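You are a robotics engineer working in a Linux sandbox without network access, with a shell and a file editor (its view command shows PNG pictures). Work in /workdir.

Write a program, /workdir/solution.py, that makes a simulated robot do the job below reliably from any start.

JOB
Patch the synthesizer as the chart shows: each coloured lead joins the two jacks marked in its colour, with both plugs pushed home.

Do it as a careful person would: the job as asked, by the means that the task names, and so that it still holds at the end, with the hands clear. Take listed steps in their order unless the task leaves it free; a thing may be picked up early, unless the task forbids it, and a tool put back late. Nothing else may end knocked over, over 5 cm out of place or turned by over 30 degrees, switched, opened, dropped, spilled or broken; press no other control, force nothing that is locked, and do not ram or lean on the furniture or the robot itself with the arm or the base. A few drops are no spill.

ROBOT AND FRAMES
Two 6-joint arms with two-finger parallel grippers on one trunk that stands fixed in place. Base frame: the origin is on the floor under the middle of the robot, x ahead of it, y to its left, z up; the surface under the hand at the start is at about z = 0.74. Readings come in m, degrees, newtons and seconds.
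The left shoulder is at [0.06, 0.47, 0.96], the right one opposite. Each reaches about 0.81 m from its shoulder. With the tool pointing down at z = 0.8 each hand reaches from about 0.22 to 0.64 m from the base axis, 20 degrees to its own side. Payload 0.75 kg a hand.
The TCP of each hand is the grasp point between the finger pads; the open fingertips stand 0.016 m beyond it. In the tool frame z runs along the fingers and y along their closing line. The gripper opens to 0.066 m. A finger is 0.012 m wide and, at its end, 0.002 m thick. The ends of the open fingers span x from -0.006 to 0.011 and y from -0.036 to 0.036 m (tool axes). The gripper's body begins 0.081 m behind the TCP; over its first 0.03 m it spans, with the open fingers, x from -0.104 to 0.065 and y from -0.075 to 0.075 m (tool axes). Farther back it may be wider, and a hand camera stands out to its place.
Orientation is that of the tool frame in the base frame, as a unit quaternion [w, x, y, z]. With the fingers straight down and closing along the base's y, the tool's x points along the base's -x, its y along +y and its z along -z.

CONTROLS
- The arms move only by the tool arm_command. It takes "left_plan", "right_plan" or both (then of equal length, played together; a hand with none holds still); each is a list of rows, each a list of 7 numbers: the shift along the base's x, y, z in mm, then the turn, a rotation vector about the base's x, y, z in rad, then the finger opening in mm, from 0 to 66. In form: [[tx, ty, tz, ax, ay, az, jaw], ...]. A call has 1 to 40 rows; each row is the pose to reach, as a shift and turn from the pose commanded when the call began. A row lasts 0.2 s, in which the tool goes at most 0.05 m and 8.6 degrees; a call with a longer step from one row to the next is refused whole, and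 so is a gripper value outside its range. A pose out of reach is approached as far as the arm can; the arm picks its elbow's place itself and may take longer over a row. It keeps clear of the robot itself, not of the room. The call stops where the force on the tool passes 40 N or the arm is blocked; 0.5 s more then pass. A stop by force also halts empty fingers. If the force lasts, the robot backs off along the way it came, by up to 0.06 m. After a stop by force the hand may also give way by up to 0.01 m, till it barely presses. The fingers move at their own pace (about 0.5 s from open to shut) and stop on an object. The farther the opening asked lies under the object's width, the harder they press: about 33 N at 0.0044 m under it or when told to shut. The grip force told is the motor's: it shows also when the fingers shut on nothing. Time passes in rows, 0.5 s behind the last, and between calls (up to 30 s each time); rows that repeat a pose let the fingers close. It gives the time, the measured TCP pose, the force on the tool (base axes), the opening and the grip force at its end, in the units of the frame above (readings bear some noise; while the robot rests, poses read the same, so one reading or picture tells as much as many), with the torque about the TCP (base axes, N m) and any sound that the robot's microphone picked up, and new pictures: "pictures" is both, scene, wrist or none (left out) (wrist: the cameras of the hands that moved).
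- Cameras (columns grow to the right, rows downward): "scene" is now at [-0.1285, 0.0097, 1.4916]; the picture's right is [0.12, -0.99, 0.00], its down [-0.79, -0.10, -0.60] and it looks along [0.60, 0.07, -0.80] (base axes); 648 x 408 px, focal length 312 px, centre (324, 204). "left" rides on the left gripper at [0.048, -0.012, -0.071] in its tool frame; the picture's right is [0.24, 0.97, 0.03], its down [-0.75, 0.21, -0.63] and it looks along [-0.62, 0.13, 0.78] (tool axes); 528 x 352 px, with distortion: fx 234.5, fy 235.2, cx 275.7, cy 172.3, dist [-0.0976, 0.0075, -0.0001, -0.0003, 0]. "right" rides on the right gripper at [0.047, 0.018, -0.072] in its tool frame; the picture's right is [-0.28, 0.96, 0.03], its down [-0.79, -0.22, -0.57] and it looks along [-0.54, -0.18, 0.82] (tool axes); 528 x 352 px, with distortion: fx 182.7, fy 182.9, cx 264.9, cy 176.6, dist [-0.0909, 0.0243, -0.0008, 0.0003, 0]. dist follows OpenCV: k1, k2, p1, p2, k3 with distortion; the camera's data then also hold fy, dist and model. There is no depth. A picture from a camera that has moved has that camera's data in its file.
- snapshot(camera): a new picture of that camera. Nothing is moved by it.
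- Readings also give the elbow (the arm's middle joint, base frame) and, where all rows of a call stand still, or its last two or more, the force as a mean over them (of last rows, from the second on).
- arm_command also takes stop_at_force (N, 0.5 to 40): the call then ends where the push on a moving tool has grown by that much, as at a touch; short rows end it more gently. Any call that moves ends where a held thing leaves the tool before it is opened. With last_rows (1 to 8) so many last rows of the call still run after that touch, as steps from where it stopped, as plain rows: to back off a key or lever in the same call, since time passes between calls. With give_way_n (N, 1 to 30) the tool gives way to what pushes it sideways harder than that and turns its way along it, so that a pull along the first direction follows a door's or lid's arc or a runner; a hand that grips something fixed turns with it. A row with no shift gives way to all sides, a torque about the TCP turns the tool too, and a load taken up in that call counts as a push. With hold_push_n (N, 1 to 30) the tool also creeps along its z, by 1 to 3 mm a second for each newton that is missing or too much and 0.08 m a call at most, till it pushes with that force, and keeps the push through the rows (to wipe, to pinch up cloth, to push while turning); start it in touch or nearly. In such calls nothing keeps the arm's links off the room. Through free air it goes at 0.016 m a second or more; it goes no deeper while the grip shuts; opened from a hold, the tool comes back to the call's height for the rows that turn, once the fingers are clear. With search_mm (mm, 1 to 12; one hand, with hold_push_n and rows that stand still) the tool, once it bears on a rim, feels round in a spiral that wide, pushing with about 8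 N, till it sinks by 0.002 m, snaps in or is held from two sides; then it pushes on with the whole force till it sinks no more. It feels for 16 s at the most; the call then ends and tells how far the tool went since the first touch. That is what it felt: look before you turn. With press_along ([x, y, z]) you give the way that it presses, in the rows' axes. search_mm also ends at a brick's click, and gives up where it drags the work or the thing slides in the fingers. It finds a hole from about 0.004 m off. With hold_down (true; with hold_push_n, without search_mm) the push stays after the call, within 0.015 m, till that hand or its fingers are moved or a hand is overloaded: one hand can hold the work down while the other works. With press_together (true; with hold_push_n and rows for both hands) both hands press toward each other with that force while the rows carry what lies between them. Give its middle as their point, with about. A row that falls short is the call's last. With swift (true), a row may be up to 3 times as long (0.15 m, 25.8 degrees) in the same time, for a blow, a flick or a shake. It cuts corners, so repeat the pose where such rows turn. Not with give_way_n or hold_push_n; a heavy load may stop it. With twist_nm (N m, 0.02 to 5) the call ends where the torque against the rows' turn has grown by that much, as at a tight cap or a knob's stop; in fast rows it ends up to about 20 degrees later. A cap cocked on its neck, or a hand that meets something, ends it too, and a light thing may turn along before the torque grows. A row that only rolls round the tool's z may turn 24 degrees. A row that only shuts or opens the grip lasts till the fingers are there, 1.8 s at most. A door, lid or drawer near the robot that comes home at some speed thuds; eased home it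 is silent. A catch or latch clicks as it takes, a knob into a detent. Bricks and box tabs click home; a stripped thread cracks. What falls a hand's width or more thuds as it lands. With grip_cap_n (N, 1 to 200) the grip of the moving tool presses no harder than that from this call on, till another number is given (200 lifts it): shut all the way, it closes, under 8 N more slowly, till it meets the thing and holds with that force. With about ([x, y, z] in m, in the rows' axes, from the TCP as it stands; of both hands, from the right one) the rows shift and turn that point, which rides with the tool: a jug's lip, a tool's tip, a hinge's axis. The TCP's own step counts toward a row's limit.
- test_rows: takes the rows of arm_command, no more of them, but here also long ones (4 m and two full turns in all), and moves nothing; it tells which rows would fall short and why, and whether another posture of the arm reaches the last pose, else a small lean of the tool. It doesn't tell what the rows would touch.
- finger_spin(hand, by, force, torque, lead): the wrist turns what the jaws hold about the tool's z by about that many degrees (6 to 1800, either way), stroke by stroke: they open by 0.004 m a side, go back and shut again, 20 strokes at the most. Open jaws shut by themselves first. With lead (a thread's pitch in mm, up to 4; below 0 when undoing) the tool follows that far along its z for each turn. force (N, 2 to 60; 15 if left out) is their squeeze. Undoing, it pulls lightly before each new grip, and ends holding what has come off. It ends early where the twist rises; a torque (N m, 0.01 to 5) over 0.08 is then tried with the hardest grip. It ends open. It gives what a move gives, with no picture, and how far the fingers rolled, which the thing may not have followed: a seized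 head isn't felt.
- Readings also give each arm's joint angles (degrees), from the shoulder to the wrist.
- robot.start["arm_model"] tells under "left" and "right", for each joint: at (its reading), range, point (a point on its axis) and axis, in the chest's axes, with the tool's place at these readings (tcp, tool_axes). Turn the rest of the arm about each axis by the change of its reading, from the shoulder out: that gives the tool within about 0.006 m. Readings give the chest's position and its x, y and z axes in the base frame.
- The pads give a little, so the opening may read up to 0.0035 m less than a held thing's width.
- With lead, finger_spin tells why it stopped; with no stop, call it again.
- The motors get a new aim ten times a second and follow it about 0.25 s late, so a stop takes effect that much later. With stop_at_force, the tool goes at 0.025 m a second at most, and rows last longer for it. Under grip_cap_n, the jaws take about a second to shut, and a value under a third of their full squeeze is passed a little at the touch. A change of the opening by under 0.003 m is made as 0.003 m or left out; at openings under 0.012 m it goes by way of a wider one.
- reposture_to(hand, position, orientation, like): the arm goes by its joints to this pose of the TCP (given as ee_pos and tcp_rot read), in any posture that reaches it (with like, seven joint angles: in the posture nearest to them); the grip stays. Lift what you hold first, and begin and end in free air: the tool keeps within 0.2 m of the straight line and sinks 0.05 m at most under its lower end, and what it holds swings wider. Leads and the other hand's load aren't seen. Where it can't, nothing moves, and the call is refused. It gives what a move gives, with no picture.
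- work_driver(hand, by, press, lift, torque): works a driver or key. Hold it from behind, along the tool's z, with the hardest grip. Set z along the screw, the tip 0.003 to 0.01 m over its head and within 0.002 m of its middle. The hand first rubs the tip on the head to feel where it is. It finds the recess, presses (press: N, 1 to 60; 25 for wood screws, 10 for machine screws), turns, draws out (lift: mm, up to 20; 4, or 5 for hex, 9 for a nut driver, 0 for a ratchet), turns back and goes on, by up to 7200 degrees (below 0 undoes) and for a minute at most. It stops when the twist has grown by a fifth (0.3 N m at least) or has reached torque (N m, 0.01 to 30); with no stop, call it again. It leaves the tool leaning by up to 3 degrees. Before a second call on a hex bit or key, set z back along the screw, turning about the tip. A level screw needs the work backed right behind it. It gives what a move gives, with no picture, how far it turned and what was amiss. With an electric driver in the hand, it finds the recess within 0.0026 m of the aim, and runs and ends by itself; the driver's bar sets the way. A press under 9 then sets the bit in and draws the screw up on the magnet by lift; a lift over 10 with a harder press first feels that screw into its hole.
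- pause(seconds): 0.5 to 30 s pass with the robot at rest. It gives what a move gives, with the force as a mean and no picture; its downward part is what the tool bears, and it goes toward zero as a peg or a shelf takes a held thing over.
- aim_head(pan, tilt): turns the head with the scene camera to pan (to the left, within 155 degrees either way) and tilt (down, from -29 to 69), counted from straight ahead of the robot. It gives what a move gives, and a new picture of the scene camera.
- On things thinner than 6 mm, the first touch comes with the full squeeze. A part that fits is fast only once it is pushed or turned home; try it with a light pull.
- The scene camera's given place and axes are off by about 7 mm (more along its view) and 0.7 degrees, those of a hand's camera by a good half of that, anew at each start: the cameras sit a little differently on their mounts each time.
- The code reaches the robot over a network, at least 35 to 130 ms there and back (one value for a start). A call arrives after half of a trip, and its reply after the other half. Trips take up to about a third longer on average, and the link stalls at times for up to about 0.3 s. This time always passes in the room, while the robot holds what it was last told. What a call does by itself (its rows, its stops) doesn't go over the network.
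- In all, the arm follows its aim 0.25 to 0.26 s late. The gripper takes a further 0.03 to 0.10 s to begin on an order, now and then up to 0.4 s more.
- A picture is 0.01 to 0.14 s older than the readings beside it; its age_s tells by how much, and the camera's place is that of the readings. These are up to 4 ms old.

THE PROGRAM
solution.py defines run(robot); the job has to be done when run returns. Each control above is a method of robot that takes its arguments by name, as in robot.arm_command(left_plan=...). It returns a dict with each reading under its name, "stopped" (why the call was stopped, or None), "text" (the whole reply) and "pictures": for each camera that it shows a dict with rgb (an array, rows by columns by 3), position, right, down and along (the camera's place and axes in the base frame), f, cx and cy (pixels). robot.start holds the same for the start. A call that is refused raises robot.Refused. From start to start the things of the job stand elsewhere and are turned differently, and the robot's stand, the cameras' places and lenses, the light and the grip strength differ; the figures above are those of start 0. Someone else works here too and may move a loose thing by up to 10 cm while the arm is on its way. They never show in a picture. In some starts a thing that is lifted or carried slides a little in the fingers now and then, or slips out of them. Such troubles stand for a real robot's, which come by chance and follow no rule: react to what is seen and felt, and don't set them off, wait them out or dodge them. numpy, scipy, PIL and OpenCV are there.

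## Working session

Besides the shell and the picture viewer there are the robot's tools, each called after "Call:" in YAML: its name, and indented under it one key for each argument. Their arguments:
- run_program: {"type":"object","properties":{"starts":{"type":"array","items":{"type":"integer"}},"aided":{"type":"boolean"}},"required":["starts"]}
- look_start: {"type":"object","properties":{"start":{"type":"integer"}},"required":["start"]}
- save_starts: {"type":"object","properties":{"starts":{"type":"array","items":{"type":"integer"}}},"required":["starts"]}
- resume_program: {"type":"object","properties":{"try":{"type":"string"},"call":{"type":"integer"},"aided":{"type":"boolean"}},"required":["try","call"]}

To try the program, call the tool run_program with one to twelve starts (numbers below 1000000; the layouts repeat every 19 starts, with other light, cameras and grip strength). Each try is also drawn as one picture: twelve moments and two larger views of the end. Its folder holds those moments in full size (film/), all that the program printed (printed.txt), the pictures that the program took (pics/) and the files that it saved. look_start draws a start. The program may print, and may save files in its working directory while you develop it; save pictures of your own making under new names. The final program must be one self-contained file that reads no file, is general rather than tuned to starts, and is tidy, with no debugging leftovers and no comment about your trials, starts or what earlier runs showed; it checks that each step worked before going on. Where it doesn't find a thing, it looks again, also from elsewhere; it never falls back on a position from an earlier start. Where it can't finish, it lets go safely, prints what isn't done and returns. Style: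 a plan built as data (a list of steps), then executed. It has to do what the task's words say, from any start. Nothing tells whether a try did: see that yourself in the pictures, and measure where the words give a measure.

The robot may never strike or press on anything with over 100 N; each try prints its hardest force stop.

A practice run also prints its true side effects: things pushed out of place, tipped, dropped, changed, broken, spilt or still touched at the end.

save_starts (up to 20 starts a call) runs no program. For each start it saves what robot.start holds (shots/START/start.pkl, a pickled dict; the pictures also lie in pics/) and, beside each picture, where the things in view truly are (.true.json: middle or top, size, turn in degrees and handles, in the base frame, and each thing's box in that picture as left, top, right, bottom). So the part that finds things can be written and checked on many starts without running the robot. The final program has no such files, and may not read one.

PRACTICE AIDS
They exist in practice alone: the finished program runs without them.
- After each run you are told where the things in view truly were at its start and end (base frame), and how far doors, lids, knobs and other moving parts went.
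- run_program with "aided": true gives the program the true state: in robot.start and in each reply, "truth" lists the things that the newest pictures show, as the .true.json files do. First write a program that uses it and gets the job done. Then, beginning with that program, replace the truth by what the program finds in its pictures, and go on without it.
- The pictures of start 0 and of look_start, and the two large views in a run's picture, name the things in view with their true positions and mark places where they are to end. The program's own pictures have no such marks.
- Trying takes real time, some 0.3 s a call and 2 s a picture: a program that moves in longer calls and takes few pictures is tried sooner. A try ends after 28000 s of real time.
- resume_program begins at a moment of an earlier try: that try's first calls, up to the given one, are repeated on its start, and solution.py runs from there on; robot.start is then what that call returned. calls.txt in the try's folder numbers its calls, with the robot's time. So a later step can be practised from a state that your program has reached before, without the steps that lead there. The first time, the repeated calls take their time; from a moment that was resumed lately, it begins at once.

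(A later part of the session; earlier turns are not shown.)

```bash
cd /workdir && cat src/seat.py && cat exp/full.py exp/harness.py build.py
```

```text
# ---------------------------------------------------------------------------------------------- plugging in

DIPS = np.array([(0, 0, 0), (0, 0, 0), (2, 0, 0), (-2, 0, 0), (0, 1.8, 0), (0, -1.8, 0)]) / 1000    # ahead and left of the aim
FIRST_PUSH = 14.0    # N


def plan_seating(rig, arm, jack, side, held=None):
    """The heading and slant with which an arm best plugs into a jack, so that the cable falls toward `side`."""
    room = rig.room

    def cost(v):
        home = room.home(jack, v[:, 0])
        tool = grasp(home, READY, v[:, 1]) if held is None else home @ inverse(held)
        return (arm_crowding(room, arm, arm.kin.solve(tool), 22) + arm.kin.strain(arm.kin.solve(shifted(tool, UP * 0.1)))
                + ((v[:, 0] - side) / 0.8) ** 2 + ((v[:, 1] - 0.4) / 0.15) ** 2)

    return minimise(cost, [bearing(room.jacks[jack] - arm.kin.shoulder), 0.4], [0.7, 0.12], 200, 5)


class Seating:
    """One plug's way into one jack."""

    def __init__(self, rig, arm, colour, jack, side):
        self.rig, self.arm, self.colour, self.pin = rig, arm, colour, PIN_LENGTH * rig.room.size
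        self.forward = plan_seating(rig, arm, jack, side, arm.held)[0][0]
        self.home = rig.room.home(jack, self.forward)
        self.fix = pose()                    # turns the arm's own idea of a pose into the true one
        self.aim, self.steer = None, None    # joint aims with the tip at the jack's mouth, and their change as it shifts
        self.entry = None                    # the tool's pose as the tip came to the panel

    def over(self, height, aside=0.0):
        """The tool pose with the plug's tip this high over the jack."""
        return inverse(self.fix) @ shifted(self.home, UP * (self.pin + height) + aside) @ inverse(self.arm.held)

    @property
    def tip(self):
        return apply(self.fix @ self.arm.tool @ self.arm.held, UP * self.pin) - self.home[:3, 3]

    def see_jacks(self):
        view = self.rig.look(self.arm)
        seen = sight_panel(view.at(self.fix @ view.place), self.rig.room.panel, self.rig.room.size, (0.005, 0.003))
        if seen:
            self.fix = seen[0].place @ inverse(view.place)
        return bool(seen)

    def cable_near(self):
        """Whether the newest picture shows a coloured cable over the jack's ring."""
        ring = apply(inverse(self.fix), self.home[:3, 3] + UP * 0.002 + heading(np.arange(40) * np.pi / 20) * 0.0075)
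        rgb = sample(cv2.blur(self.arm.view.rgb, (3, 3)), self.arm.view.project(ring)) * self.arm.tint.gain
        return np.mean((length(chroma(rgb)) > 0.25) & (rgb.max(axis=1) > 35)) > 0.06

    def firm(self):
        return see_held(self.rig, self.arm, self.colour)[1] < 0.001

    def brush(self, reach, height):
        """Push cables away from the jack with the plug's tip, in strokes to all sides."""
        for way in heading(self.forward + np.arange(5) * 0.8 * np.pi):
            self.rig.go(self.arm, self.over(0.012), self.over(height), speed=0.04)
            self.rig.go(self.arm, self.over(height, way * reach), speed=0.025, free=False)
            self.rig.go(self.arm, self.over(0.012, way * reach))
        self.rig.go(self.arm, self.over(0.014), self.over(0.007), speed=0.04)

    def take_aim(self, tries):
        """Come down over the jack and clear it. Work out how to steer the tip from there with the sticky waist at rest."""
        rig, arm, seen = self.rig, self.arm, False
        rig.go(arm, self.over(0.04))
        held, slid = see_held(rig, arm, self.colour)
        if slid > 0.0008:
            return False
        arm.held = held
        for height in (0.022, 0.008):
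            rig.go(arm, self.over(height))
            seen |= self.see_jacks()
        if not seen:
            raise Trouble("the %s camera does not see the jacks" % arm.hand)
        for reach, anyway in ((0.014, False), (0.023, tries)):
            if anyway or self.cable_near():
                self.brush(reach, 0.0015 + 0.0005 * (tries % 3))
                if not self.firm():
                    return False
        axes, pivots = arm.kin.axes(arm.q)
        slope = np.hstack([np.cross(axes, apply(arm.tool @ arm.held, UP * self.pin) - pivots), 0.02 * axes])
        self.steer = np.pad(np.linalg.pinv(slope[1:])[:3], ((0, 0), (1, 0)))
        self.aim = np.r_[arm.reading[0], arm.kin.solve(arm.aim)[1:]] - self.tip @ self.steer
        return True

    def stroke(self, aside, height):
        """Rise and come straight down to a height; tell what the tip missed that place by."""
        heights = np.r_[0.008, 0.02, np.linspace(0.02, height, 4 + (height < 0))]
        self.rig.command({self.arm: self.arm.kin.forward(self.aim + (aside + np.outer(heights, UP)) @ self.steer)})
        self.entry = shifted(self.arm.tool, -UP * self.tip[2])
        return self.tip - aside - UP * height

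    def find_hole(self):
        """Dip the tip into the jack, after rehearsing the stroke in the air. Dragged, it would turn the plug in the fingers."""
        arm, self.rig.snapped = self.arm, False
        for attempt, aside in enumerate(DIPS @ about(Z, -self.forward)):
            for rehearsal in range(5):
                miss = self.stroke(aside, 0.006)
                self.aim -= miss @ self.steer * (0.5 if attempt + rehearsal else 0.9)
                if length(miss * [1, 1, 0.4]) < 0.0007:
                    break
            self.stroke(aside, -0.002)
            for force in (6.0, 9.0, 12.0):
                self.press([force] * 2)
                if self.tip[2] < -0.006:
                    self.press([FIRST_PUSH] * 2)
                    return self.tip[2] < -0.0105
            if not self.firm():
                break
            sight = apply(arm.tool @ arm.held, UP * self.pin) - arm.view.eye
            error = sight / sight[2] * np.clip(self.tip[2] + 0.0005, -0.002, 0.003) * 0.8 / (1 + attempt) ** 2
            arm.held, self.aim = shifted(arm.held, -error @ arm.tool[:3, :3]), self.aim + error @ self.steer
        return False

    def press(self, newtons, rocking=0.0):
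        """Push down with these forces, one a row, while rocking the plug about the jack."""
        place = apply(inverse(self.fix), self.home[:3, 3])
        leans = rocking * heading(np.arange(len(newtons)) * 0.8) * np.hanning(len(newtons))[:, None] ** 0.3
        tool = shifted(self.entry, UP * (self.tip[2] - 0.002 * (newtons[-1] > 0 > self.tip[2] + 0.003)))
        path = self.arm.kin.solve(pose(turn(leans), place) @ shifted(tool, -place))
        self.rig.play({self.arm: path}, np.outer(newtons, self.arm.kin.torques(path[0], place, -UP)))

    def push_home(self, extra):
        """Push harder while the plug does not go on, until it is heard to snap in. Over the last stretch, where a
        cable may be caught under its body, push only by `extra` (N) harder."""
        force, most, stalls, gone = FIRST_PUSH, np.inf, 0, np.inf
        for _ in range(16):
            left = self.tip[2] + self.pin
            if self.rig.snapped or stalls > (3 if force < most else 0) or left < -0.008 or length(self.tip[:2]) > 0.007:
                break
            most = min(most, force + extra) if left < 0.006 else most
            if gone < 0.002:
                spare = 32 - max(force + 2, length(np.array(self.rig.reply[self.arm.hand + "_force"])))
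                stalls += (spare < 5 or force == most) and gone < 0.0007
                force = min(force + min(4, spare), most)
            self.press([force] * (10 if stalls else 2), 0.015 * min(stalls, 2))
            gone = left - self.tip[2] - self.pin
        self.press(np.linspace(force, 0, 5)[1:])
        return self.rig.snapped

    def see_standing(self):
        """The pose, by the arm's own idea, of the plug that stands in the jack between the fingers, or None."""
        shot = Shot(self.rig.look(self.arm), self.arm.tint, self.colour, self.rig.room.size * BLOOM, OWN, KNOWN)
        plug, scores = find_plug([shot], inverse(self.fix) @ shifted(self.home, UP * 0.003), [0.003, 0.003, 0.0007, 0.001, 0.006])
        return plug if scores[0] > 0.25 else None

    def pull_out(self):
        """Take the plug anew where it stands and rock it out of the jack; the fingers may slip off on the way."""
        rig, arm, slant = self.rig, self.arm, np.arcsin(self.arm.held[0, 2])
        for _ in range(3):
            plug = self.see_standing()
            if plug is not None:
                let_go(rig, arm, 23)
                rig.go(arm, grasp(shifted(plug, -UP * 0.001), READY, slant), free=False)
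                close_on(rig, arm, READY, plug, UP)
            tool, self.entry = arm.tool, shifted(arm.tool, -UP * self.tip[2])
            for force in np.arange(10, 29, 3):
                if self.tip[2] < -0.012 and arm.grips(READY):
                    self.press([-force] * 8, 0.02)
            if arm.grips(READY):
                rig.go(arm, self.over(0.02), free=False)
            if arm.grips(READY):
                return True
            let_go(rig, arm, 23)
            rig.go(arm, shifted(tool, UP * 0.01), free=False)
        return False


def lay_loop(rig, arm, jack, side):
    """Draw the cable up from the first plug and lower it toward `side`, so that it falls there and not on the free jacks."""
    room, helper = rig.room, rig.other(arm)
    origin = (room.jacks[room.anchor] + room.jacks[jack]) / 2

    def cost(v):
        miss = apply(upright(v), -UP * TAIL_LENGTH) - origin - out * heading(side) - UP * height
        return (crowding(rig, {arm: holding(arm, upright(v))}, wary=0.01, fixed=parked(helper)) + (length(miss) / 0.03) ** 2
                + (length(v[:, 3:5]) / 0.15) ** 2 + ((v[:, 5] - 0.7 * side + 0.25 * arm.side) / 0.6) ** 2)

    for out, height in ((0.06, 0.24), (0.11, 0.16)):
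        values = feasible(cost, [*(origin + UP * 0.15), 0, 0, -0.3 * arm.side], [0.05, 0.05, 0.04, 0.15, 0.15, 0.4], 400)
        travel(rig, {arm: holding(arm, upright(values)), helper: parked(helper)}, 0.15)


def plug_in(rig, arm, colour, jack, side):
    """Put the held plug into a jack and push it until it snaps home. Each new try lays the cable otherwise."""
    room, helper, tries = rig.room, rig.other(arm), rig.room.tries[jack]
    side += 0.6 * arm.side * np.sin(2.1 * tries)
    seating = Seating(rig, arm, colour, jack, side)
    if room.anchor is not None:
        lay_loop(rig, arm, jack, side)
    lay = 0.05 * heading(side) * (room.anchor is not None)
    highs = arm.kin.solve(np.array([seating.over(0.09, lay), seating.over(0.09), seating.over(0.07)]))
    high = highs[np.argmin(arm.kin.strain(highs) + [0, 2, 4])]
    travel(rig, {arm: high, helper: plan_waiting(rig, helper, seating.home, high) if helper.hold else parked(helper)}, 0.15)
    entered = seating.take_aim(tries) and seating.find_hole()
    snapped = entered and seating.push_home(4 + tries ** 2)
    if not entered or (not snapped and tries < 6 and seating.pull_out()):
        room.tries[jack] += 1
        rig.go(arm, seating.over(0.06))
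        show_plug(rig, arm, colour)
        if tries % 3 == 1:
            arm.hold = BY_BODY    # which has it gripped afresh
        raise Trouble("the %s plug does not %s" % (colour, "go home" if entered else "find its jack"))
    let_go(rig, arm, 23)
    room.seated[jack] = colour
    if not snapped:
        room.loose.add(jack)
    rig.go(arm, shifted(arm.tool, UP * 0.02))
    withdraw(rig, arm, 4 if room.anchor is None else 2)


def plan_waiting(rig, helper, home, high):
    """Joint angles in which the other hand keeps the lead's second plug while the first goes home."""
    room, worker = rig.room, rig.other(helper)
    low = holding(worker, home)

    def cost(v):
        q = holding(helper, upright(v))
        return (crowding(rig, {helper: q}, wary=0.03, fixed=low) + 0.5 * crowding(rig, {helper: q}, wary=0.03, fixed=high)
                + excess(-droop(room, upright(v)), -0.2, 0.15) + (length(v[:, :3] - place) / 0.04) ** 2)

    place = home[:3, 3] + [-0.13, 0.09 * helper.side, 0.16]
    return holding(helper, upright(feasible(cost, [[*place, 0.3 * helper.side, 0.3, -helper.side * a] for a in (0.6, 1.3)],
                                            [0.05, 0.05, 0.03, 0.3, 0.3, 0.4], 400, 10)))
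import sys, time
def _f(x, k=1, n=1):
    return " ".join(("%%.%df" % n) % v for v in np.ravel(x) * k)
def _caller(d=2):
    f = sys._getframe(d)
    while f.f_code.co_name in ("feasible", "w", "<lambda>", "<genexpr>", "go", "reach", "<listcomp>"): f = f.f_back
    return f.f_code.co_name
def _wrap(owner, name, after):
    d = owner if isinstance(owner, dict) else None
    f = d[name] if d else getattr(owner, name)
    def w(*a, **k):
        t0 = time.process_time(); r = f(*a, **k); after(_caller(), r, time.process_time() - t0, *a, **k); return r
    if d: d[name] = w
    else: setattr(owner, name, w)
VIEWS, FITS, G = {}, [], globals()
def _seen(who, v, dt, rig, arm=None):
    v.picture["n"] = PROXY.n
    VIEWS[PROXY.n] = dict(who=who if who != "shot" else _caller(4), cam=arm.hand if arm else "scene", place=v.place, tool=arm.tool if arm else None, jaw=arm.opening if arm else 0, colour=NOW[0],
                          picture={**v.picture, "rgb": cv2.imencode(".jpg", v.rgb, [cv2.IMWRITE_JPEG_QUALITY, 96, cv2.IMWRITE_JPEG_SAMPLING_FACTOR, cv2.IMWRITE_JPEG_SAMPLING_FACTOR_444])[1]})
def _fit(who, r, dt, shots, guess, spread, *a, **k):
    FITS.append(dict(who=who, n=[s.view.picture["n"] for s in shots], colour=shots[0].colour, guess=guess, spread=spread, plug=r[0], scores=r[1]))
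    d = inverse(guess) @ r[0]
    if who != "fitted": note("  fit", who, _f(r[1], 1, 2), "d", _f(d[:3, 3], 1e3), "tilt", _f(d[:2, 2], 57.3))
def _min(who, r, dt, *a, **k):
    if who not in ("plan_seating", "find_chart", "search_plug"): note("  opt", who, "%.1f" % r[1], _f(r[0], 1, 2) if len(r[0]) < 12 else "", "cpu %.1f" % dt)
def _move(who, r, dt, rig, paths, *a, **k):
    note("  mv", who, *["%s %s e %s F %s o %.1f" % (m.hand[0], _f(m.tool[:3, 3], 1e3, 0), _f((m.tool - m.kin.forward(p[-1]))[:3, 3], 1e3), _f(rig.reply[m.hand + "_force"], 1, 0), m.opening * 1e3) for m, p in paths.items()])
def _held(arm): return "held %s phi %.1f" % (_f(arm.held[:3, 3], 1e3), np.degrees(np.arctan2(arm.held[0, 2], arm.held[2, 2])))
NOW = [None]
_wrap(Rig, "look", _seen); _wrap(Rig, "look_round", _seen); _wrap(G, "find_plug", _fit); _wrap(G, "minimise", _min); _wrap(Rig, "move", _move)
_wrap(Rig, "grip", lambda who, r, dt, rig, arm, jaw: note("  grip", arm.hand[0], jaw, "%.1f" % (arm.opening * 1e3), "F", _f(rig.reply[arm.hand + "_force"], 1, 0)))
_wrap(G, "close_on", lambda who, r, dt, rig, arm, *a: note("  closed", _held(arm)))
_wrap(G, "sight_panel", lambda who, r, dt, v, panel, *a: note("  rings", who, r and len(r[1])))
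_wrap(G, "watch_swing", lambda who, r, dt, rig, arm, c, p: note("  swing %.1f" % (r[1] * 1e3), _f(apply(inverse(p), r[0][:3, 3]), 1e3)))
def _tip(rig, p):
    d = apply(p, UP * PIN_LENGTH * rig.room.size) - rig.room.jacks; return _f(d[np.argmin(length(d))], 1e3)
_wrap(G, "loose_plugs", lambda who, r, dt, *a: note("  loose", [(_f(p[:3, 3], 1e3, 0), round(s, 2)) for p, s in r]))
SEAT = [None]
def _st(): s = SEAT[0]; return _f(about(Z, -s.forward) @ s.tip, 1e3)
_wrap(Seating, "__init__", lambda who, r, dt, s, *a: SEAT.__setitem__(0, s))
def _aimed(who, r, dt, s, *a): note("  aim", _held(s.arm), "fix", _f(apply(s.fix, s.arm.tool[:3, 3]) - s.arm.tool[:3, 3], 1e3), "tip", _st())
_wrap(Seating, "take_aim", _aimed)
def _sh(who, r, dt, rig, arm, colour, *a):
    note("  held " + who, _f(r[0][:3, 3], 1e3), "lat %.1f slid %.1f" % (np.degrees(r[0][1, 2]), r[1] * 1e3), _f(FITS[-1]["scores"], 1, 2))
    FITS[-1]["plug"] = arm.tool @ r[0]
_wrap(G, "see_held", _sh)
_wrap(G, "see_slant", lambda who, r, dt, rig, arm, *a: note("  slant", _held(arm), _f(FITS[-2]["scores"], 1, 2)))
def _stroked(who, r, dt, s, aside, h):
    note("  @", "dry" if h > 0 else "dip", _st(), "F", _f(s.rig.reply[s.arm.hand + "_force"], 1, 0))
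def _missed(who, r, dt, s, n, *a):
    if who == "find_hole" and (n[-1] == 12 or s.tip[2] < -0.006):
        note("  @ deep", _st(), n[-1])
        if s.tip[2] > -0.006: s.rig.look(s.arm)
def _laid(who, r, dt, rig, *a): rig.look_round()
_wrap(Seating, "press", _missed); _wrap(G, "lay_loop", _laid)
_wrap(Seating, "stroke", _stroked)
_wrap(Seating, "press", lambda who, r, dt, s, n, *a: note("  @ press", n[-1], a, "SNAP" * s.rig.snapped, _st(), "lean", _f((about(Z, -s.forward) @ (s.fix @ s.arm.tool @ s.arm.held)[:3, 2])[:2], 57.3), "F", _f(s.rig.reply[s.arm.hand + "_force"], 1, 0)))
def _announce(name):
    f = G[name]
    def w(rig, *a, **k):
        note(name.upper(), *[getattr(x, "hand", x) for x in a if isinstance(x, (str, int, Arm))]); return f(rig, *a, **k)
    G[name] = w
for _n in ("pick_up", "hand_over", "catch_other_end", "plug_in", "recover", "show_plug", "put_down", "shed_cable"): _announce(_n)
_advance = advance
def advance(rig, step, *a):
    NOW[0] = step.colour
    for arm in rig.arms: arm.picture = {**arm.picture, "rgb": arm.picture["rgb"] * 0}
    rig.head_picture = {**rig.head_picture, "rgb": rig.head_picture["rgb"] * 0}; rig.reply = {**rig.reply, "pictures": None}
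    checkpoint((rig, PLAN)); return _advance(rig, step, *a)
def main(robot, state):
    global PLAN
    try:
        if state:
            rig, PLAN = state
        else:
            rig = Rig(robot); survey_room(rig); PLAN = make_plan(study_chart(rig))
        rig.room.__dict__ = {**Room(None, None).__dict__, **rig.room.__dict__}
        todo = [s for s in PLAN if not all(j in rig.room.seated for j in s.jacks)][:LEADS if state else 9]
        for step in todo * (1 if state else 2):
            carry_out(rig, step)
            if not all(j in rig.room.seated for j in step.jacks): print("GAVE UP", step.colour)
        overlook(rig)
        print("SEATED", len(rig.room.seated), rig.room.loose or "")
    finally:
        pickle.dump((VIEWS, FITS), open("views.pkl", "wb"))
_wrap(G, "search_lead", lambda who, r, dt, *a: note("  chosen %.1f" % r.cost, r.arm.hand, _f(r.plug[:3, 3], 1e3, 0), "entry", _f(r.entry, 1e3, 0), r.jaw))

def _standing(who, r, dt, s): note("  @ standing", r is not None and _f(about(Z, -s.forward) @ ((s.fix @ r)[:3, 3] - s.home[:3, 3]), 1e3), _f(FITS[-1]["scores"], 1, 2))
_wrap(Seating, "see_standing", _standing)
_wrap(G, "let_go", lambda who, r, dt, *a: who == "plug_in" and SEAT[0].see_standing())
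_wrap(Seating, "push_home", lambda who, r, dt, s, *a: (s.see_standing(), r or print("NOT SNAPPED")))
_wrap(Seating, "pull_out", lambda who, r, dt, s: note("  pulled", r))
_wrap(Seating, "brush", lambda who, r, dt, s, *a: note("  @ brushed", _f(a, 1e3)))


# ---------------------------------------------------------------- development harness
import pickle, builtins, traceback, base64, zlib, io
np.set_printoptions(precision=4, suppress=True, linewidth=200)
rad = np.radians
_out = open("out.txt", "w")
def print(*a, **k): builtins.print(*a, **k, file=_out, flush=True)
class _Pickler(pickle.Pickler):
    def persistent_id(self, o):
        if isinstance(o, Proxy): return "robot"
        if isinstance(o, Hold): return next(n for n in ("BY_PIN", "BY_BODY", "READY") if globals()[n] is o)
        if isinstance(o, type) and globals().get(o.__name__) is o and o.__module__ == Proxy.__module__: return o.__name__
class _Unpickler(pickle.Unpickler):
    def persistent_load(self, p): return PROXY if p == "robot" else globals()[p]
def _dumps(o):
    b = io.BytesIO(); _Pickler(b).dump(o); return zlib.compress(b.getvalue(), 1)
def checkpoint(state, tag=""):
    open("state_%d.bin" % PROXY.n, "wb").write(_dumps(state)); print("CHECKPOINT", PROXY.n, tag)
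def keep(name, o):
    open("keep_%d_%s.bin" % (PROXY.n, name), "wb").write(_dumps(o))
def note(*a):
    print("[%d t=%.0f]" % (PROXY.n, PROXY.t), *a)
class Proxy:
    def __init__(self, robot):
        self.r = robot; self.start = robot.start; self.Refused = robot.Refused; self.log = []; self.n = RESUME_CALL * (robot.start['time'] > 0); self.t = 0; self.rig = None
    def __getattr__(self, name):
        f = getattr(self.r, name)
        def g(**kw):
            self.n += 1
            r = f(**kw)
            self.t = r.get("time", self.t)
            e = dict(r); e["pictures"] = {c: {**p, "rgb": zlib.crc32(np.ascontiguousarray(p["rgb"]).tobytes())} for c, p in (r.get("pictures") or {}).items()}
            self.log.append((self.n, name, kw, e))
            extra = [l for l in r.get("text", "").split("\n") if any(w in l for w in ("sound", "heard", "short", "stopp", "click", "thud"))]
            if extra: note("   >>", extra)
            return r
        return g
def run(robot):
    global PROXY
    PROXY = Proxy(robot)
    try:
        main(PROXY, _Unpickler(io.BytesIO(zlib.decompress(base64.b64decode(STATE)))).load() if STATE and PROXY.n else None)
    except Exception:
        print("\n".join(l for l in traceback.format_exc().split("\n")[3:] if l.strip(" ~^"))); builtins.print("EXC")
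    finally:
        pickle.dump(PROXY.log, open("log.pkl", "wb"))
def show(arm, goal=None, tag=""):
    t = arm.tool
    e = "" if goal is None else "err %s %s" % (((t - goal)[:3, 3] * 1000).round(1), np.degrees(rotvec(t[:3, :3] @ goal[:3, :3].T)).round(1))
    note(tag, arm.hand, t[:3, 3], e, "q", np.degrees(arm.q).round(), "F", arm.force, "open", arm.opening)
def grasp_on(plug,s,h,phi,depth=.009):
    a=plug[:3,2];h=unit(h-np.dot(h,a)*a)
    ax=frame(a*np.cos(phi)+h*np.sin(phi),a*np.sin(phi)-h*np.cos(phi))
    return pose(ax,plug[:3,3]+a*s-ax@[.002,0,depth])
def moved(T,d): return pose(T[:3,:3],T[:3,3]+d)
def pshow(tag,p,arm,sc=None):
    h=inverse(arm.tool)@p
    note(tag,np.round(sc,2) if sc else '',p[:3,3],p[:3,2],'in',arm.hand,(h[:3,3]*1e3).round(1),np.degrees([np.arctan2(h[0,2],h[2,2]),h[1,2]]).round(1))
import sys,base64,os
# build.py exp [try call]
open('/workdir/solution.py','w').write('def run(robot): print("BUILD FAILED")')
mods=open('/workdir/src/ORDER').read().split()
s=''.join(open(f'/workdir/src/{m}.py').read() for m in mods)
s+=''.join(open(f'/workdir/exp/{e}.py').read() for e in ['harness']+sys.argv[1].split(','))
if len(sys.argv)>2:
    s+=f"\nRESUME_CALL={sys.argv[3]}\nSTATE={base64.b64encode(open(f'/workdir/runs/{sys.argv[2]}/state_{sys.argv[3]}.bin','rb').read())!r}\n"
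else: s+="\nRESUME_CALL=0\nSTATE=None\n"
s+="LEADS=%s\n"%os.environ.get('LEADS',9)
open('/workdir/solution.py','w').write(s)
compile(s,'solution.py','exec')
```

```bash
cd /workdir && cat src/panel.py src/colour.py src/chart.py src/calib.py
```

```text
# The synthesizer's own frame: origin amid the jacks on the panel's face, x toward the knobs, y to the left.
# Its measures are nominal; the size factor of this one is found with its place.
COLUMNS, ROWS = 8, 3
JACKS = np.array([[(1 - row) * 0.044, (3.5 - column) * 0.040, 0.0]
                  for row in range(ROWS) for column in range(COLUMNS)])
KNOBS = JACKS[:COLUMNS] + [0.042, 0.0, 0.0]
RING_INNER, RING_OUTER = 0.0036, 0.0082
CASE_FRONT, CASE_BACK, CASE_SIDE, CASE_HEIGHT = -0.070, 0.123, 0.178, 0.058
ROUGH_TABLE = 0.745


def grey(rgb):
    return cv2.cvtColor(rgb, cv2.COLOR_RGB2GRAY).astype(np.float32)


def ring_shade(radius, soft):
    return (np.clip((radius - RING_INNER) / soft + 0.5, 0, 1) * np.clip((RING_OUTER - radius) / soft + 0.5, 0, 1))


def panel_shade(points):
    """How bright the synthesizer and the table round it look from above, at points of its frame."""
    x, y = points[..., 0], points[..., 1]
    out = np.where((x > CASE_FRONT - 0.035) & (x < CASE_BACK) & (np.abs(y) < CASE_SIDE), 0.0, 0.7)
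    for jack in JACKS:
        out += 0.9 * ring_shade(np.hypot(x - jack[0], y - jack[1]), 0.002)
        out += 0.5 * ((np.abs(x - jack[0] - 0.016) < 0.004) & (np.abs(y - jack[1]) < 0.013))
    for knob in KNOBS:
        out += np.hypot((x - knob[0] - 0.01) / 1.5, y - knob[1]) < 0.009
    return out.astype(np.float32)


def find_panel(view, height=ROUGH_TABLE + CASE_HEIGHT, sizes=(0.92, 0.97, 1.02, 1.07, 1.12)):
    """Rough pose and size factor of the panel in a picture from the head, and how well it matched."""
    step = 0.003
    xs, ys = np.arange(0.15, 0.95, step), np.arange(-0.5, 0.6, step)
    top = sample(grey(view.rgb), view.project(sheet(xs, ys, height)))

    def detail(image):
        return cv2.GaussianBlur(image, (0, 0), 1.0) - 0.7 * cv2.GaussianBlur(image, (0, 0), 5.0)

    top = detail(top)
    fine = np.arange(-0.32, 0.32, 0.0015)
    drawing = cv2.GaussianBlur(panel_shade(sheet(fine, fine)), (0, 0), 1.0)
    patch = sheet(np.arange(-40, 46) * step, np.arange(-68, 69) * step)

    def match(yaw, size):
        local = (patch @ about(Z, yaw) / size - fine[0]) / 0.0015
        score = cv2.matchTemplate(top, detail(sample(drawing, local[..., 1::-1])), cv2.TM_CCOEFF_NORMED)
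        i, j = np.unravel_index(np.argmax(score), score.shape)
        return score[i, j], yaw, size, xs[i + 40], ys[j + 68]

    best = max(match(yaw, size) for yaw in np.radians(np.arange(-39, 40, 3)) for size in sizes)
    best = max(match(best[1] + a, best[2] + b) for a in (-0.018, 0, 0.018) for b in (-0.017, 0, 0.017))
    return pose(about(Z, best[1]), [best[3], best[4], height]), best[2], best[0]


def vertex(a, b, c):
    """Where between three evenly spaced values their peak lies, from -1 to 1."""
    return np.clip(0.5 * (a - c) / np.minimum(a - 2 * b + c, -1e-6), -1, 1)


def ring_candidates(view, panel, size, reach, least):
    """Pixels of the things that look like jack rings, were the panel where it is thought to be."""
    step = 0.001
    xs = np.arange(-0.056 - reach, 0.056 + reach, step)
    ys = np.arange(-0.152 - reach, 0.152 + reach, step)
    points = apply(panel, sheet(xs, ys) * size)
    top = sample(view.rgb.min(axis=2).astype(np.float32), view.project(points), 30)
    near = np.arange(-11, 12) * step
    ring = ring_shade(np.linalg.norm(sheet(near, near), axis=-1), 0.002).astype(np.float32)
    ring -= ring.mean()
    ring /= np.linalg.norm(ring)
    spread = cv2.blur(top * top, ring.shape) - cv2.blur(top, ring.shape) ** 2
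    score = cv2.filter2D(top, -1, ring) / np.sqrt((np.maximum(spread, 0) + 20) * ring.size)
    peaks = (score >= cv2.dilate(score, np.ones((9, 9)))) & (score > least)
    i, j = np.nonzero(peaks[1:-1, 1:-1])
    i, j = i + 1, j + 1
    di, dj = vertex(score[i - 1, j], score[i, j], score[i + 1, j]), vertex(score[i, j - 1], score[i, j], score[i, j + 1])
    found = apply(panel, np.column_stack([xs[i] + di * step, ys[j] + dj * step, 0 * di]) * size)
    return view.project(found), score[i, j]


def fit_camera(view, points, pixels, doubt, noise=0.5):
    """The camera pose that shows the points at the pixels, held to the view's own pose by `doubt` (rad, m)."""
    weight = np.repeat(1.0 / np.asarray(doubt), 3)
    seen = view.rays(pixels) @ view.place[:3, :3]
    change, gain = np.zeros(6), view.f[0] / noise
    for _ in range(5):
        place = nudged(view.place, change)
        rays, arms = seen @ place[:3, :3].T, points - place[:3, 3]
        length = np.linalg.norm(arms, axis=1)
        arms = arms / length[:, None]
        by_turn = np.cross(np.eye(3)[None], rays[:, None]).transpose(0, 2, 1)
        by_shift = (np.eye(3) - arms[:, :, None] * arms[:, None, :]) / length[:, None, None]
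        slope = np.concatenate([by_turn, by_shift], axis=2).reshape(-1, 6) * gain
        firmness = slope.T @ slope + np.diag(weight ** 2)
        change = change - np.linalg.solve(firmness, slope.T @ (rays - arms).ravel() * gain + weight ** 2 * change)
    return view.at(nudged(view.place, change)), float(np.sum((change * weight) ** 2)), np.linalg.inv(firmness)


def pair_rings(view, jacks, pixels, limit):
    """Which jack each ring is: (jack numbers, ring numbers) of those less than `limit` apart on the panel."""
    gaps = np.linalg.norm(jacks[:, None] - view.on_plane(pixels, jacks[0])[None], axis=2)
    which = np.nonzero(gaps.min(axis=1) < limit)[0]
    return which, gaps.argmin(axis=1)[which]


def sight_panel(view, panel, size, doubt):
    """Set a view right by the jack rings it shows: (view, jack numbers, their pixels), or None."""
    jacks = apply(panel, JACKS * size)
    distance = np.linalg.norm(jacks - view.eye, axis=1)
    reach = min(0.07, 3 * np.hypot(doubt[1], doubt[0] * distance.mean()))
    pixels, scores = ring_candidates(view, panel, size, reach, 0.55)
    if not len(pixels):
        return None
    spots = view.on_plane(pixels, jacks[0])
    best = None
    for seed in np.argsort(-scores + np.linalg.norm(spots - view.eye, axis=1))[:5]:
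        for jack in np.nonzero(np.linalg.norm(jacks - spots[seed], axis=1) < reach)[0]:
            which, rings = np.array([jack]), np.array([seed])
            for radius, limit in ((0.07, 0.012), (0.13, 0.008), (0.5, 0.005), (0.5, 0.0025)):
                trial, strain, _ = fit_camera(view, jacks[which], pixels[rings], doubt, 1.0)
                which, rings = pair_rings(trial, jacks, pixels, limit)
                near = np.linalg.norm(jacks[which] - jacks[jack], axis=1) < radius
                which, rings = which[near], rings[near]
            merit = 8 * np.sum(scores[rings] - 0.4) - 0.5 * strain
            if len(which) and (best is None or merit > best[0]):
                best = merit, trial
    if best is None:
        return None
    trial = best[1]
    pixels, _ = ring_candidates(trial, panel, size, 0.005, 0.68)
    if not len(pixels):
        return None
    which, rings = pair_rings(trial, jacks, pixels, 0.004)
    while len(which):
        trial = fit_camera(view, jacks[which], pixels[rings], doubt)[0]
        misses = np.linalg.norm(trial.project(jacks[which]) - pixels[rings], axis=1)
        if misses.max() < 1.0:
            return trial, which, pixels[rings]
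        which, rings = np.delete(which, misses.argmax()), np.delete(rings, misses.argmax())
    return None


# Lead colours as places in the chroma plane (toward red, toward yellow-green) of a white-balanced picture.
PALETTE = {"red": (0.66, 0.04), "orange": (0.60, 0.26), "yellow": (0.45, 0.50), "green": (-0.22, 0.42),
           "teal": (-0.53, -0.01), "blue": (-0.40, -0.38), "purple": (0.0, -0.41), "pink": (0.31, -0.12),
           "white": (0.0, 0.0)}
KNOWN = 4    # by so much a lead's colour is favoured once it is known which plug is in view


def chroma(rgb):
    rgb = np.asarray(rgb, np.float32)
    plane = np.array([[1.0, 0.0], [-0.5, 0.866], [-0.5, -0.866]], np.float32)
    return rgb @ plane / np.hypot(rgb.max(axis=-1, keepdims=True), 25)


class Tint:
    """How one camera renders white, the table and the leads."""

    def __init__(self):
        self.whites, self.tables, self.hues = [], [], np.ones(60)
        self.gain, self.table, self.leads = np.ones(3, np.float32), np.array([0.22, 0.2]), np.array(list(PALETTE.values()))

    def learn(self, view, panel, size):
        def colours(points):
            points = apply(panel, points.reshape(-1, 3) * size)
            pixels = view.project(points)
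            values = sample(view.rgb, pixels[view.inside(pixels) & (view.depth(points) > 0)]).astype(np.float32)
            return values[np.argsort(values.sum(axis=1))]

        face = colours(sheet(np.arange(-0.055, 0.068, 0.0015), np.arange(-0.15, 0.15, 0.0015)))
        self.whites.append(unit(face[int(0.85 * len(face)):int(0.98 * len(face))].mean(axis=0)))
        white = np.median(self.whites, axis=0)
        self.gain = (white.mean() / white).astype(np.float32)
        beside = np.r_[-0.34:-0.2:0.01, 0.2:0.34:0.01]
        table = colours(sheet(np.arange(-0.14, 0.1, 0.01), beside, -CASE_HEIGHT))
        table = table[(table.max(axis=1) > 90) & (table.max(axis=1) < 250)]
        if len(table) > 60:
            self.tables.append(np.median(table, axis=0))
            self.table = np.median(chroma(np.array(self.tables) * self.gain), axis=0)
        self.learn_reds(chroma(cv2.blur(view.rgb, (2, 2)) * self.gain))

    def learn_reds(self, shades):
        """Red and orange lie only 20 degrees of hue apart, so find where this camera shows the two."""
        self.hues += np.histogram(np.degrees(bearing(shades[length(shades) > 0.45])), 60, (-15.5, 44.5))[0]
        counts = cv2.GaussianBlur(self.hues, (0, 0), 2).ravel()
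        shift = np.radians(np.argmax(counts[10:31] * counts[30:51] * np.hanning(31)[5:-5]) - 10)
        self.leads[:2] = [PALETTE["red"], PALETTE["orange"]] @ about(Z, -shift)[:2, :2]

    def likeness(self, rgb, colour, favour=1):
        """From 0 to 1: how much each pixel looks like this lead (None: any lead) and not like another or the table."""
        rgb = rgb * self.gain
        shades = np.vstack([self.leads, self.table, self.table * 1.2], dtype=np.float32)
        softness = float(np.clip(0.11 * dot(self.table, self.table), 0.002, 0.011)) if colour == "white" else 0.011
        votes = np.exp(np.minimum((chroma(rgb) @ shades.T - 0.5 * dot(shades, shades)) / softness, 70))
        mine = votes[..., list(PALETTE).index(colour)] if colour else votes[..., :len(PALETTE)].sum(axis=-1)
        share = favour * mine / (votes.sum(axis=-1) + (favour - 1) * mine)
        return share * np.clip(rgb.max(axis=-1) / (50 if favour == 1 else 40) - 1, 0, 1) if colour == "white" else share


# ---------------------------------------------------------------------------------------------- the chart
# Its frame: origin amid its lower edge, x up its face, y to the left, z out of its face; nominal measures.

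CHART_HEIGHT, CHART_SIDE, CHART_SLOPE = 0.283, 0.2, np.radians(60)
DOTS = np.array([[0.180 - 0.042 * row, (3.5 - column) * 0.0383, 0.0] for row in range(ROWS) for column in range(COLUMNS)])


def chart_drawing(points):
    """How dark and how colourful a chart is at points of its frame, whatever patch it shows."""
    def patch(low, high):
        return box_gap(points[..., :2], low, high) < 0

    dark = 0.55 * patch([0.259, -0.157], [0.277, 0.189]) + 0.25 * patch([0.074, -0.159], [0.254, 0.159])
    dark += 0.2 * patch([0.238, -0.15], [0.248, 0.15])
    vivid = np.zeros_like(dark)
    for place in DOTS:
        vivid += 0.7 * (length(points - place) < 0.009)
        dark += 0.2 * patch(place[:2] + [0.012, -0.011], place[:2] + [0.02, 0.011])
    for key in sheet(np.array([0.057, 0.033]), np.array([0.181, 0.051, -0.078])).reshape(-1, 3)[:, :2]:
        vivid += patch(key - 0.0095, key + 0.0095)
        dark += 0.3 * patch(key - [0.009, 0.08], key + [0.009, -0.014])
    return np.dstack([dark + 0.4 * vivid, vivid]).astype(np.float32)


def find_chart(view, tint, table):
    """The chart's pose, its size factor and how well it matched, from a picture of the head."""
    step = 0.004
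    rgb = view.rgb * tint.gain
    layers = np.dstack([-np.log(rgb.mean(axis=2) + 60), 1.5 * length(chroma(rgb))]).astype(np.float32)
    points = sheet(np.arange(0.022, 0.282, step), np.arange(-49, 50) * step)
    drawing = cv2.GaussianBlur(chart_drawing(points), (0, 0), 0.7)

    def standing(x, y, yaw):
        return pose(about(Z, yaw) @ about(Y, -CHART_SLOPE), vector(x, y, table + 0.003))

    def match(x, yaw, size=1.07):
        plane = apply(standing(x, 0, yaw), sheet(np.arange(-0.01, 0.315, step), np.arange(-135, 161) * step) * size)
        score = cv2.matchTemplate(sample(layers, view.project(plane)), drawing, cv2.TM_CCOEFF_NORMED)
        i, j = np.unravel_index(np.argmax(score), score.shape)
        foot = plane[i, j + 49] - 0.022 * size * standing(x, 0, yaw)[:3, 0]
        return score[i, j], *view.on_plane(view.project(foot), UP * (table + 0.003))[:2], yaw

    def mismatch(values):
        charts = standing(*values.T[:3])
        charts[:, :3, :3] *= values[:, 3, None, None]
        seen, drawn = sample(layers, view.project(apply(charts, points.reshape(-1, 3)[::2]))), drawing.reshape(-1, 2)[::2]
        return -unit((seen - seen.mean(axis=1, keepdims=True)).reshape(len(values), -1)) @ unit((drawn - drawn.mean(axis=0)).ravel())

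    rough = sorted(match(x, yaw) for x in np.arange(0.45, 0.95, 0.035) for yaw in np.radians(np.arange(-36, 37, 4)))
    values, cost = minimise(mismatch, [[*place[1:], size] for place in rough[-3:] for size in (1.0, 1.07, 1.14)],
                            [0.008, 0.005, 0.03, 0.035], 400, 12)
    return standing(*values[:3]), values[3], -cost


def read_chart(view, chart, size):
    """The two jacks of each colour as {colour: (jack, jack)}, or None if the dots are not plain to see."""
    def colours(points):
        near = sheet(np.linspace(-0.0025, 0.0025, 3), np.linspace(-0.0025, 0.0025, 3)).reshape(-1, 3)
        return sample(view.rgb, view.project(apply(chart, (points[:, None] + near) * size))).mean(axis=1)

    ground = np.median(colours(DOTS[:COLUMNS] + [0.04, 0, 0]), axis=0)
    dots = colours(DOTS) / ground
    seen = np.column_stack([chroma(dots * 150), 1.5 * dots.max(axis=1) * (length(chroma(dots * 150)) < 0.12)])
    shades = np.array([[*shade, 1.95 * (name == "white")] for name, shade in PALETTE.items()] + [[0, 0, 1.2]])
    slots = np.r_[np.repeat(np.arange(len(PALETTE)), 2), [len(PALETTE)] * len(DOTS)]
    gaps = length(seen[:, None] - shades[slots])
    kinds = slots[linear_sum_assignment(gaps ** 2)[1]]
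    pairs = {name: tuple(np.nonzero(kinds == kind)[0].tolist()) for kind, name in enumerate(PALETTE) if kind in kinds}
    plain = length(seen - shades[kinds]).max() < 0.3 and all(len(pair) == 2 for pair in pairs.values())
    return pairs if pairs and plain else None


# ---------------------------------------------------------------------------------------------- surveying

class Survey:
    """Finds the panel's place and size, with the errors of the joints and the cameras, from sightings of the jacks."""
    SPREAD = np.r_[0.05, 0.02, 0.02, 0.02, 0.05,
                   np.tile(np.r_[0.02, 0.007, 0.01, 0.04, 0.04, 0.04, [0.006] * 3, 0.003, 0.003, 0.008], 2),
                   [0.01] * 3, 0.006, 0.006, 0.015]
    PART = {"left": slice(5, 17), "right": slice(17, 29), "scene": slice(29, 35)}
    NOISE = np.diag(np.repeat([0.0016, 0.0006], 3) ** 2)

    def __init__(self, rig):
        self.rig, self.rough = rig, (rig.room.panel, rig.room.size)
        self.values, self.sightings = np.zeros(len(self.SPREAD)), []

    def add(self, arm, doubt):
        """Keep what the newest picture of a hand, or of the head if arm is None, shows of the jacks."""
        room = self.rig.room
        seen = sight_panel(arm.view if arm else self.rig.scene, room.panel, room.size, doubt)
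        if seen is None or len(seen[1]) < 7:
            return False
        (arm.tint if arm else self.rig.head_tint).learn(seen[0], room.panel, room.size)
        view, _, spread = fit_camera(seen[0], room.jacks[seen[1]], seen[2], (0.3, 0.3), 0.15)
        weight = np.linalg.inv(np.linalg.cholesky(spread + (self.NOISE if arm else 0)))
        place = inverse(room.panel) @ view.place
        place[:3, 3] /= room.size
        self.sightings.append((arm, arm.reading if arm else view.told, place, weight))
        return True

    def placed(self, values):
        return nudged(self.rough[0], np.r_[0, 0, values[:4]]), self.rough[1] * (1 + values[4])

    def misfits(self, values):
        panel, size = self.placed(values)
        out = []
        for arm, reading, place, weight in self.sightings:
            error = values[self.PART[arm.hand if arm else "scene"]]
            model = arm.kin.forward(reading + error[:6]) @ arm.told_mount if arm else reading
            model = model @ pose(turn(error[-6:-3]), error[-3:])
            seen = panel @ pose(place[:3, :3], place[:3, 3] * size)
            out.append(weight @ np.r_[cv2.Rodrigues(seen[:3, :3] @ model[:3, :3].T)[0][:, 0], seen[:3, 3] - model[:3, 3]])
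        return np.array(out)

    def solve(self):
        """Set the rig by all sightings so far; gives how badly each of them fits."""
        for tolerance in (100, 15, 6, 6):
            misfit = self.misfits(self.values)
            trust = 1 / (1 + (length(misfit)[:, None] / tolerance) ** 2)
            slope = np.array([((self.misfits(self.values + step) - misfit) * trust).ravel() / 0.02
                              for step in np.diag(self.SPREAD) * 0.02]).T
            self.values = self.values - self.SPREAD * np.linalg.solve(
                slope.T @ slope + np.eye(len(self.values)), slope.T @ (misfit * trust).ravel() + self.values / self.SPREAD)
        self.rig.room.panel, self.rig.room.size = self.placed(self.values)
        for arm in self.rig.arms:
            error = self.values[self.PART[arm.hand]]
            arm.offset, arm.mount = error[:6], arm.told_mount @ pose(turn(error[6:9]), error[9:])
        error = self.values[self.PART["scene"]]
        self.rig.head_error = pose(turn(error[:3]), error[3:])
        return length(self.misfits(self.values))


# Tool poses for viewing the panel: ahead of, beside and above its middle, heading inward and tilt (degrees).
SURVEY_POSES = [(-0.09, 0.20, 0.17, 60, 15), (-0.10, 0.10, 0.12, 30, 10), (-0.12, 0.10, 0.11, -25, 25),
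                (-0.06, 0.07, 0.13, -10, 55), (-0.05, 0.00, 0.12, 15, 45), (-0.04, 0.10, 0.11, 45, 20),
                (-0.02, 0.15, 0.13, 85, 45), (0.00, 0.20, 0.12, 110, 15), (-0.06, 0.17, 0.14, 75, -20),
                (-0.10, 0.12, 0.16, 0, -25), (-0.15, 0.22, 0.10, 45, 10)]
HEAD_AIMS = [(5, 48), (15, 40), (-8, 42), (20, 55)]


def survey_room(rig):
    """Find the panel from the head, then measure it and each arm's errors with the hand cameras."""
    for arm in rig.arms:
        rig.fix_aim(arm)
    rig.move({arm: [parked(arm)] for arm in rig.arms})
    for pan, tilt in HEAD_AIMS:
        rig.head_picture = rig.call("aim_head", pan=pan, tilt=tilt)["pictures"]["scene"]
        panel, size, score = find_panel(rig.scene)
        rig.room = Room(panel, size)
        survey = Survey(rig)
        if score > 0.5 and survey.add(None, (0.02, 0.01)):
            break
    else:
        raise Trouble("the synthesizer was not found")
    for arm in rig.arms:
        count = 0
        for x, y, z, inward, tilt in SURVEY_POSES:
            axes = leaning(bearing(panel[:3, 0]) - arm.side * np.radians(inward), np.radians(tilt))
            spot = apply(panel, [x, y * arm.side, z])
            spot[0] = max(spot[0], PLATFORM_EDGE + 0.09)
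            postures = arm.kin.solve(pose(axes, spot + np.outer([0, 0.03, 0.06, 0.09], unit((arm.kin.shoulder - spot) * LEVEL))))
            for q in postures[arm.kin.leeway(postures).min(axis=1) > 0][:1]:
                rig.move({arm: [q]})
                rig.grip(arm, WIDE)
                rig.look(arm)
                count += survey.add(arm, np.array([0.06, 0.014]) / np.sqrt(1 + 2 * count))
                survey.solve()
        rig.move({arm: [parked(arm)]})
        if count < 6:
            raise Trouble("the %s camera does not see the jacks" % arm.hand)


def study_chart(rig):
    """Find the chart and read it: {colour: (jack, jack)}. Two pictures from the head have to agree."""
    room, readings = rig.room, []
    for pan, tilt in HEAD_AIMS[1::-1] + HEAD_AIMS[::-1]:
        rig.head_picture = rig.call("aim_head", pan=pan, tilt=tilt)["pictures"]["scene"]
        room.chart, room.chart_size, score = find_chart(rig.scene, rig.head_tint, room.table)
        pairs = score > 0.45 and read_chart(rig.scene, room.chart, room.chart_size)
        if pairs and pairs in readings:
            return pairs
        readings.append(pairs)
    raise Trouble("the chart could not be read")
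```

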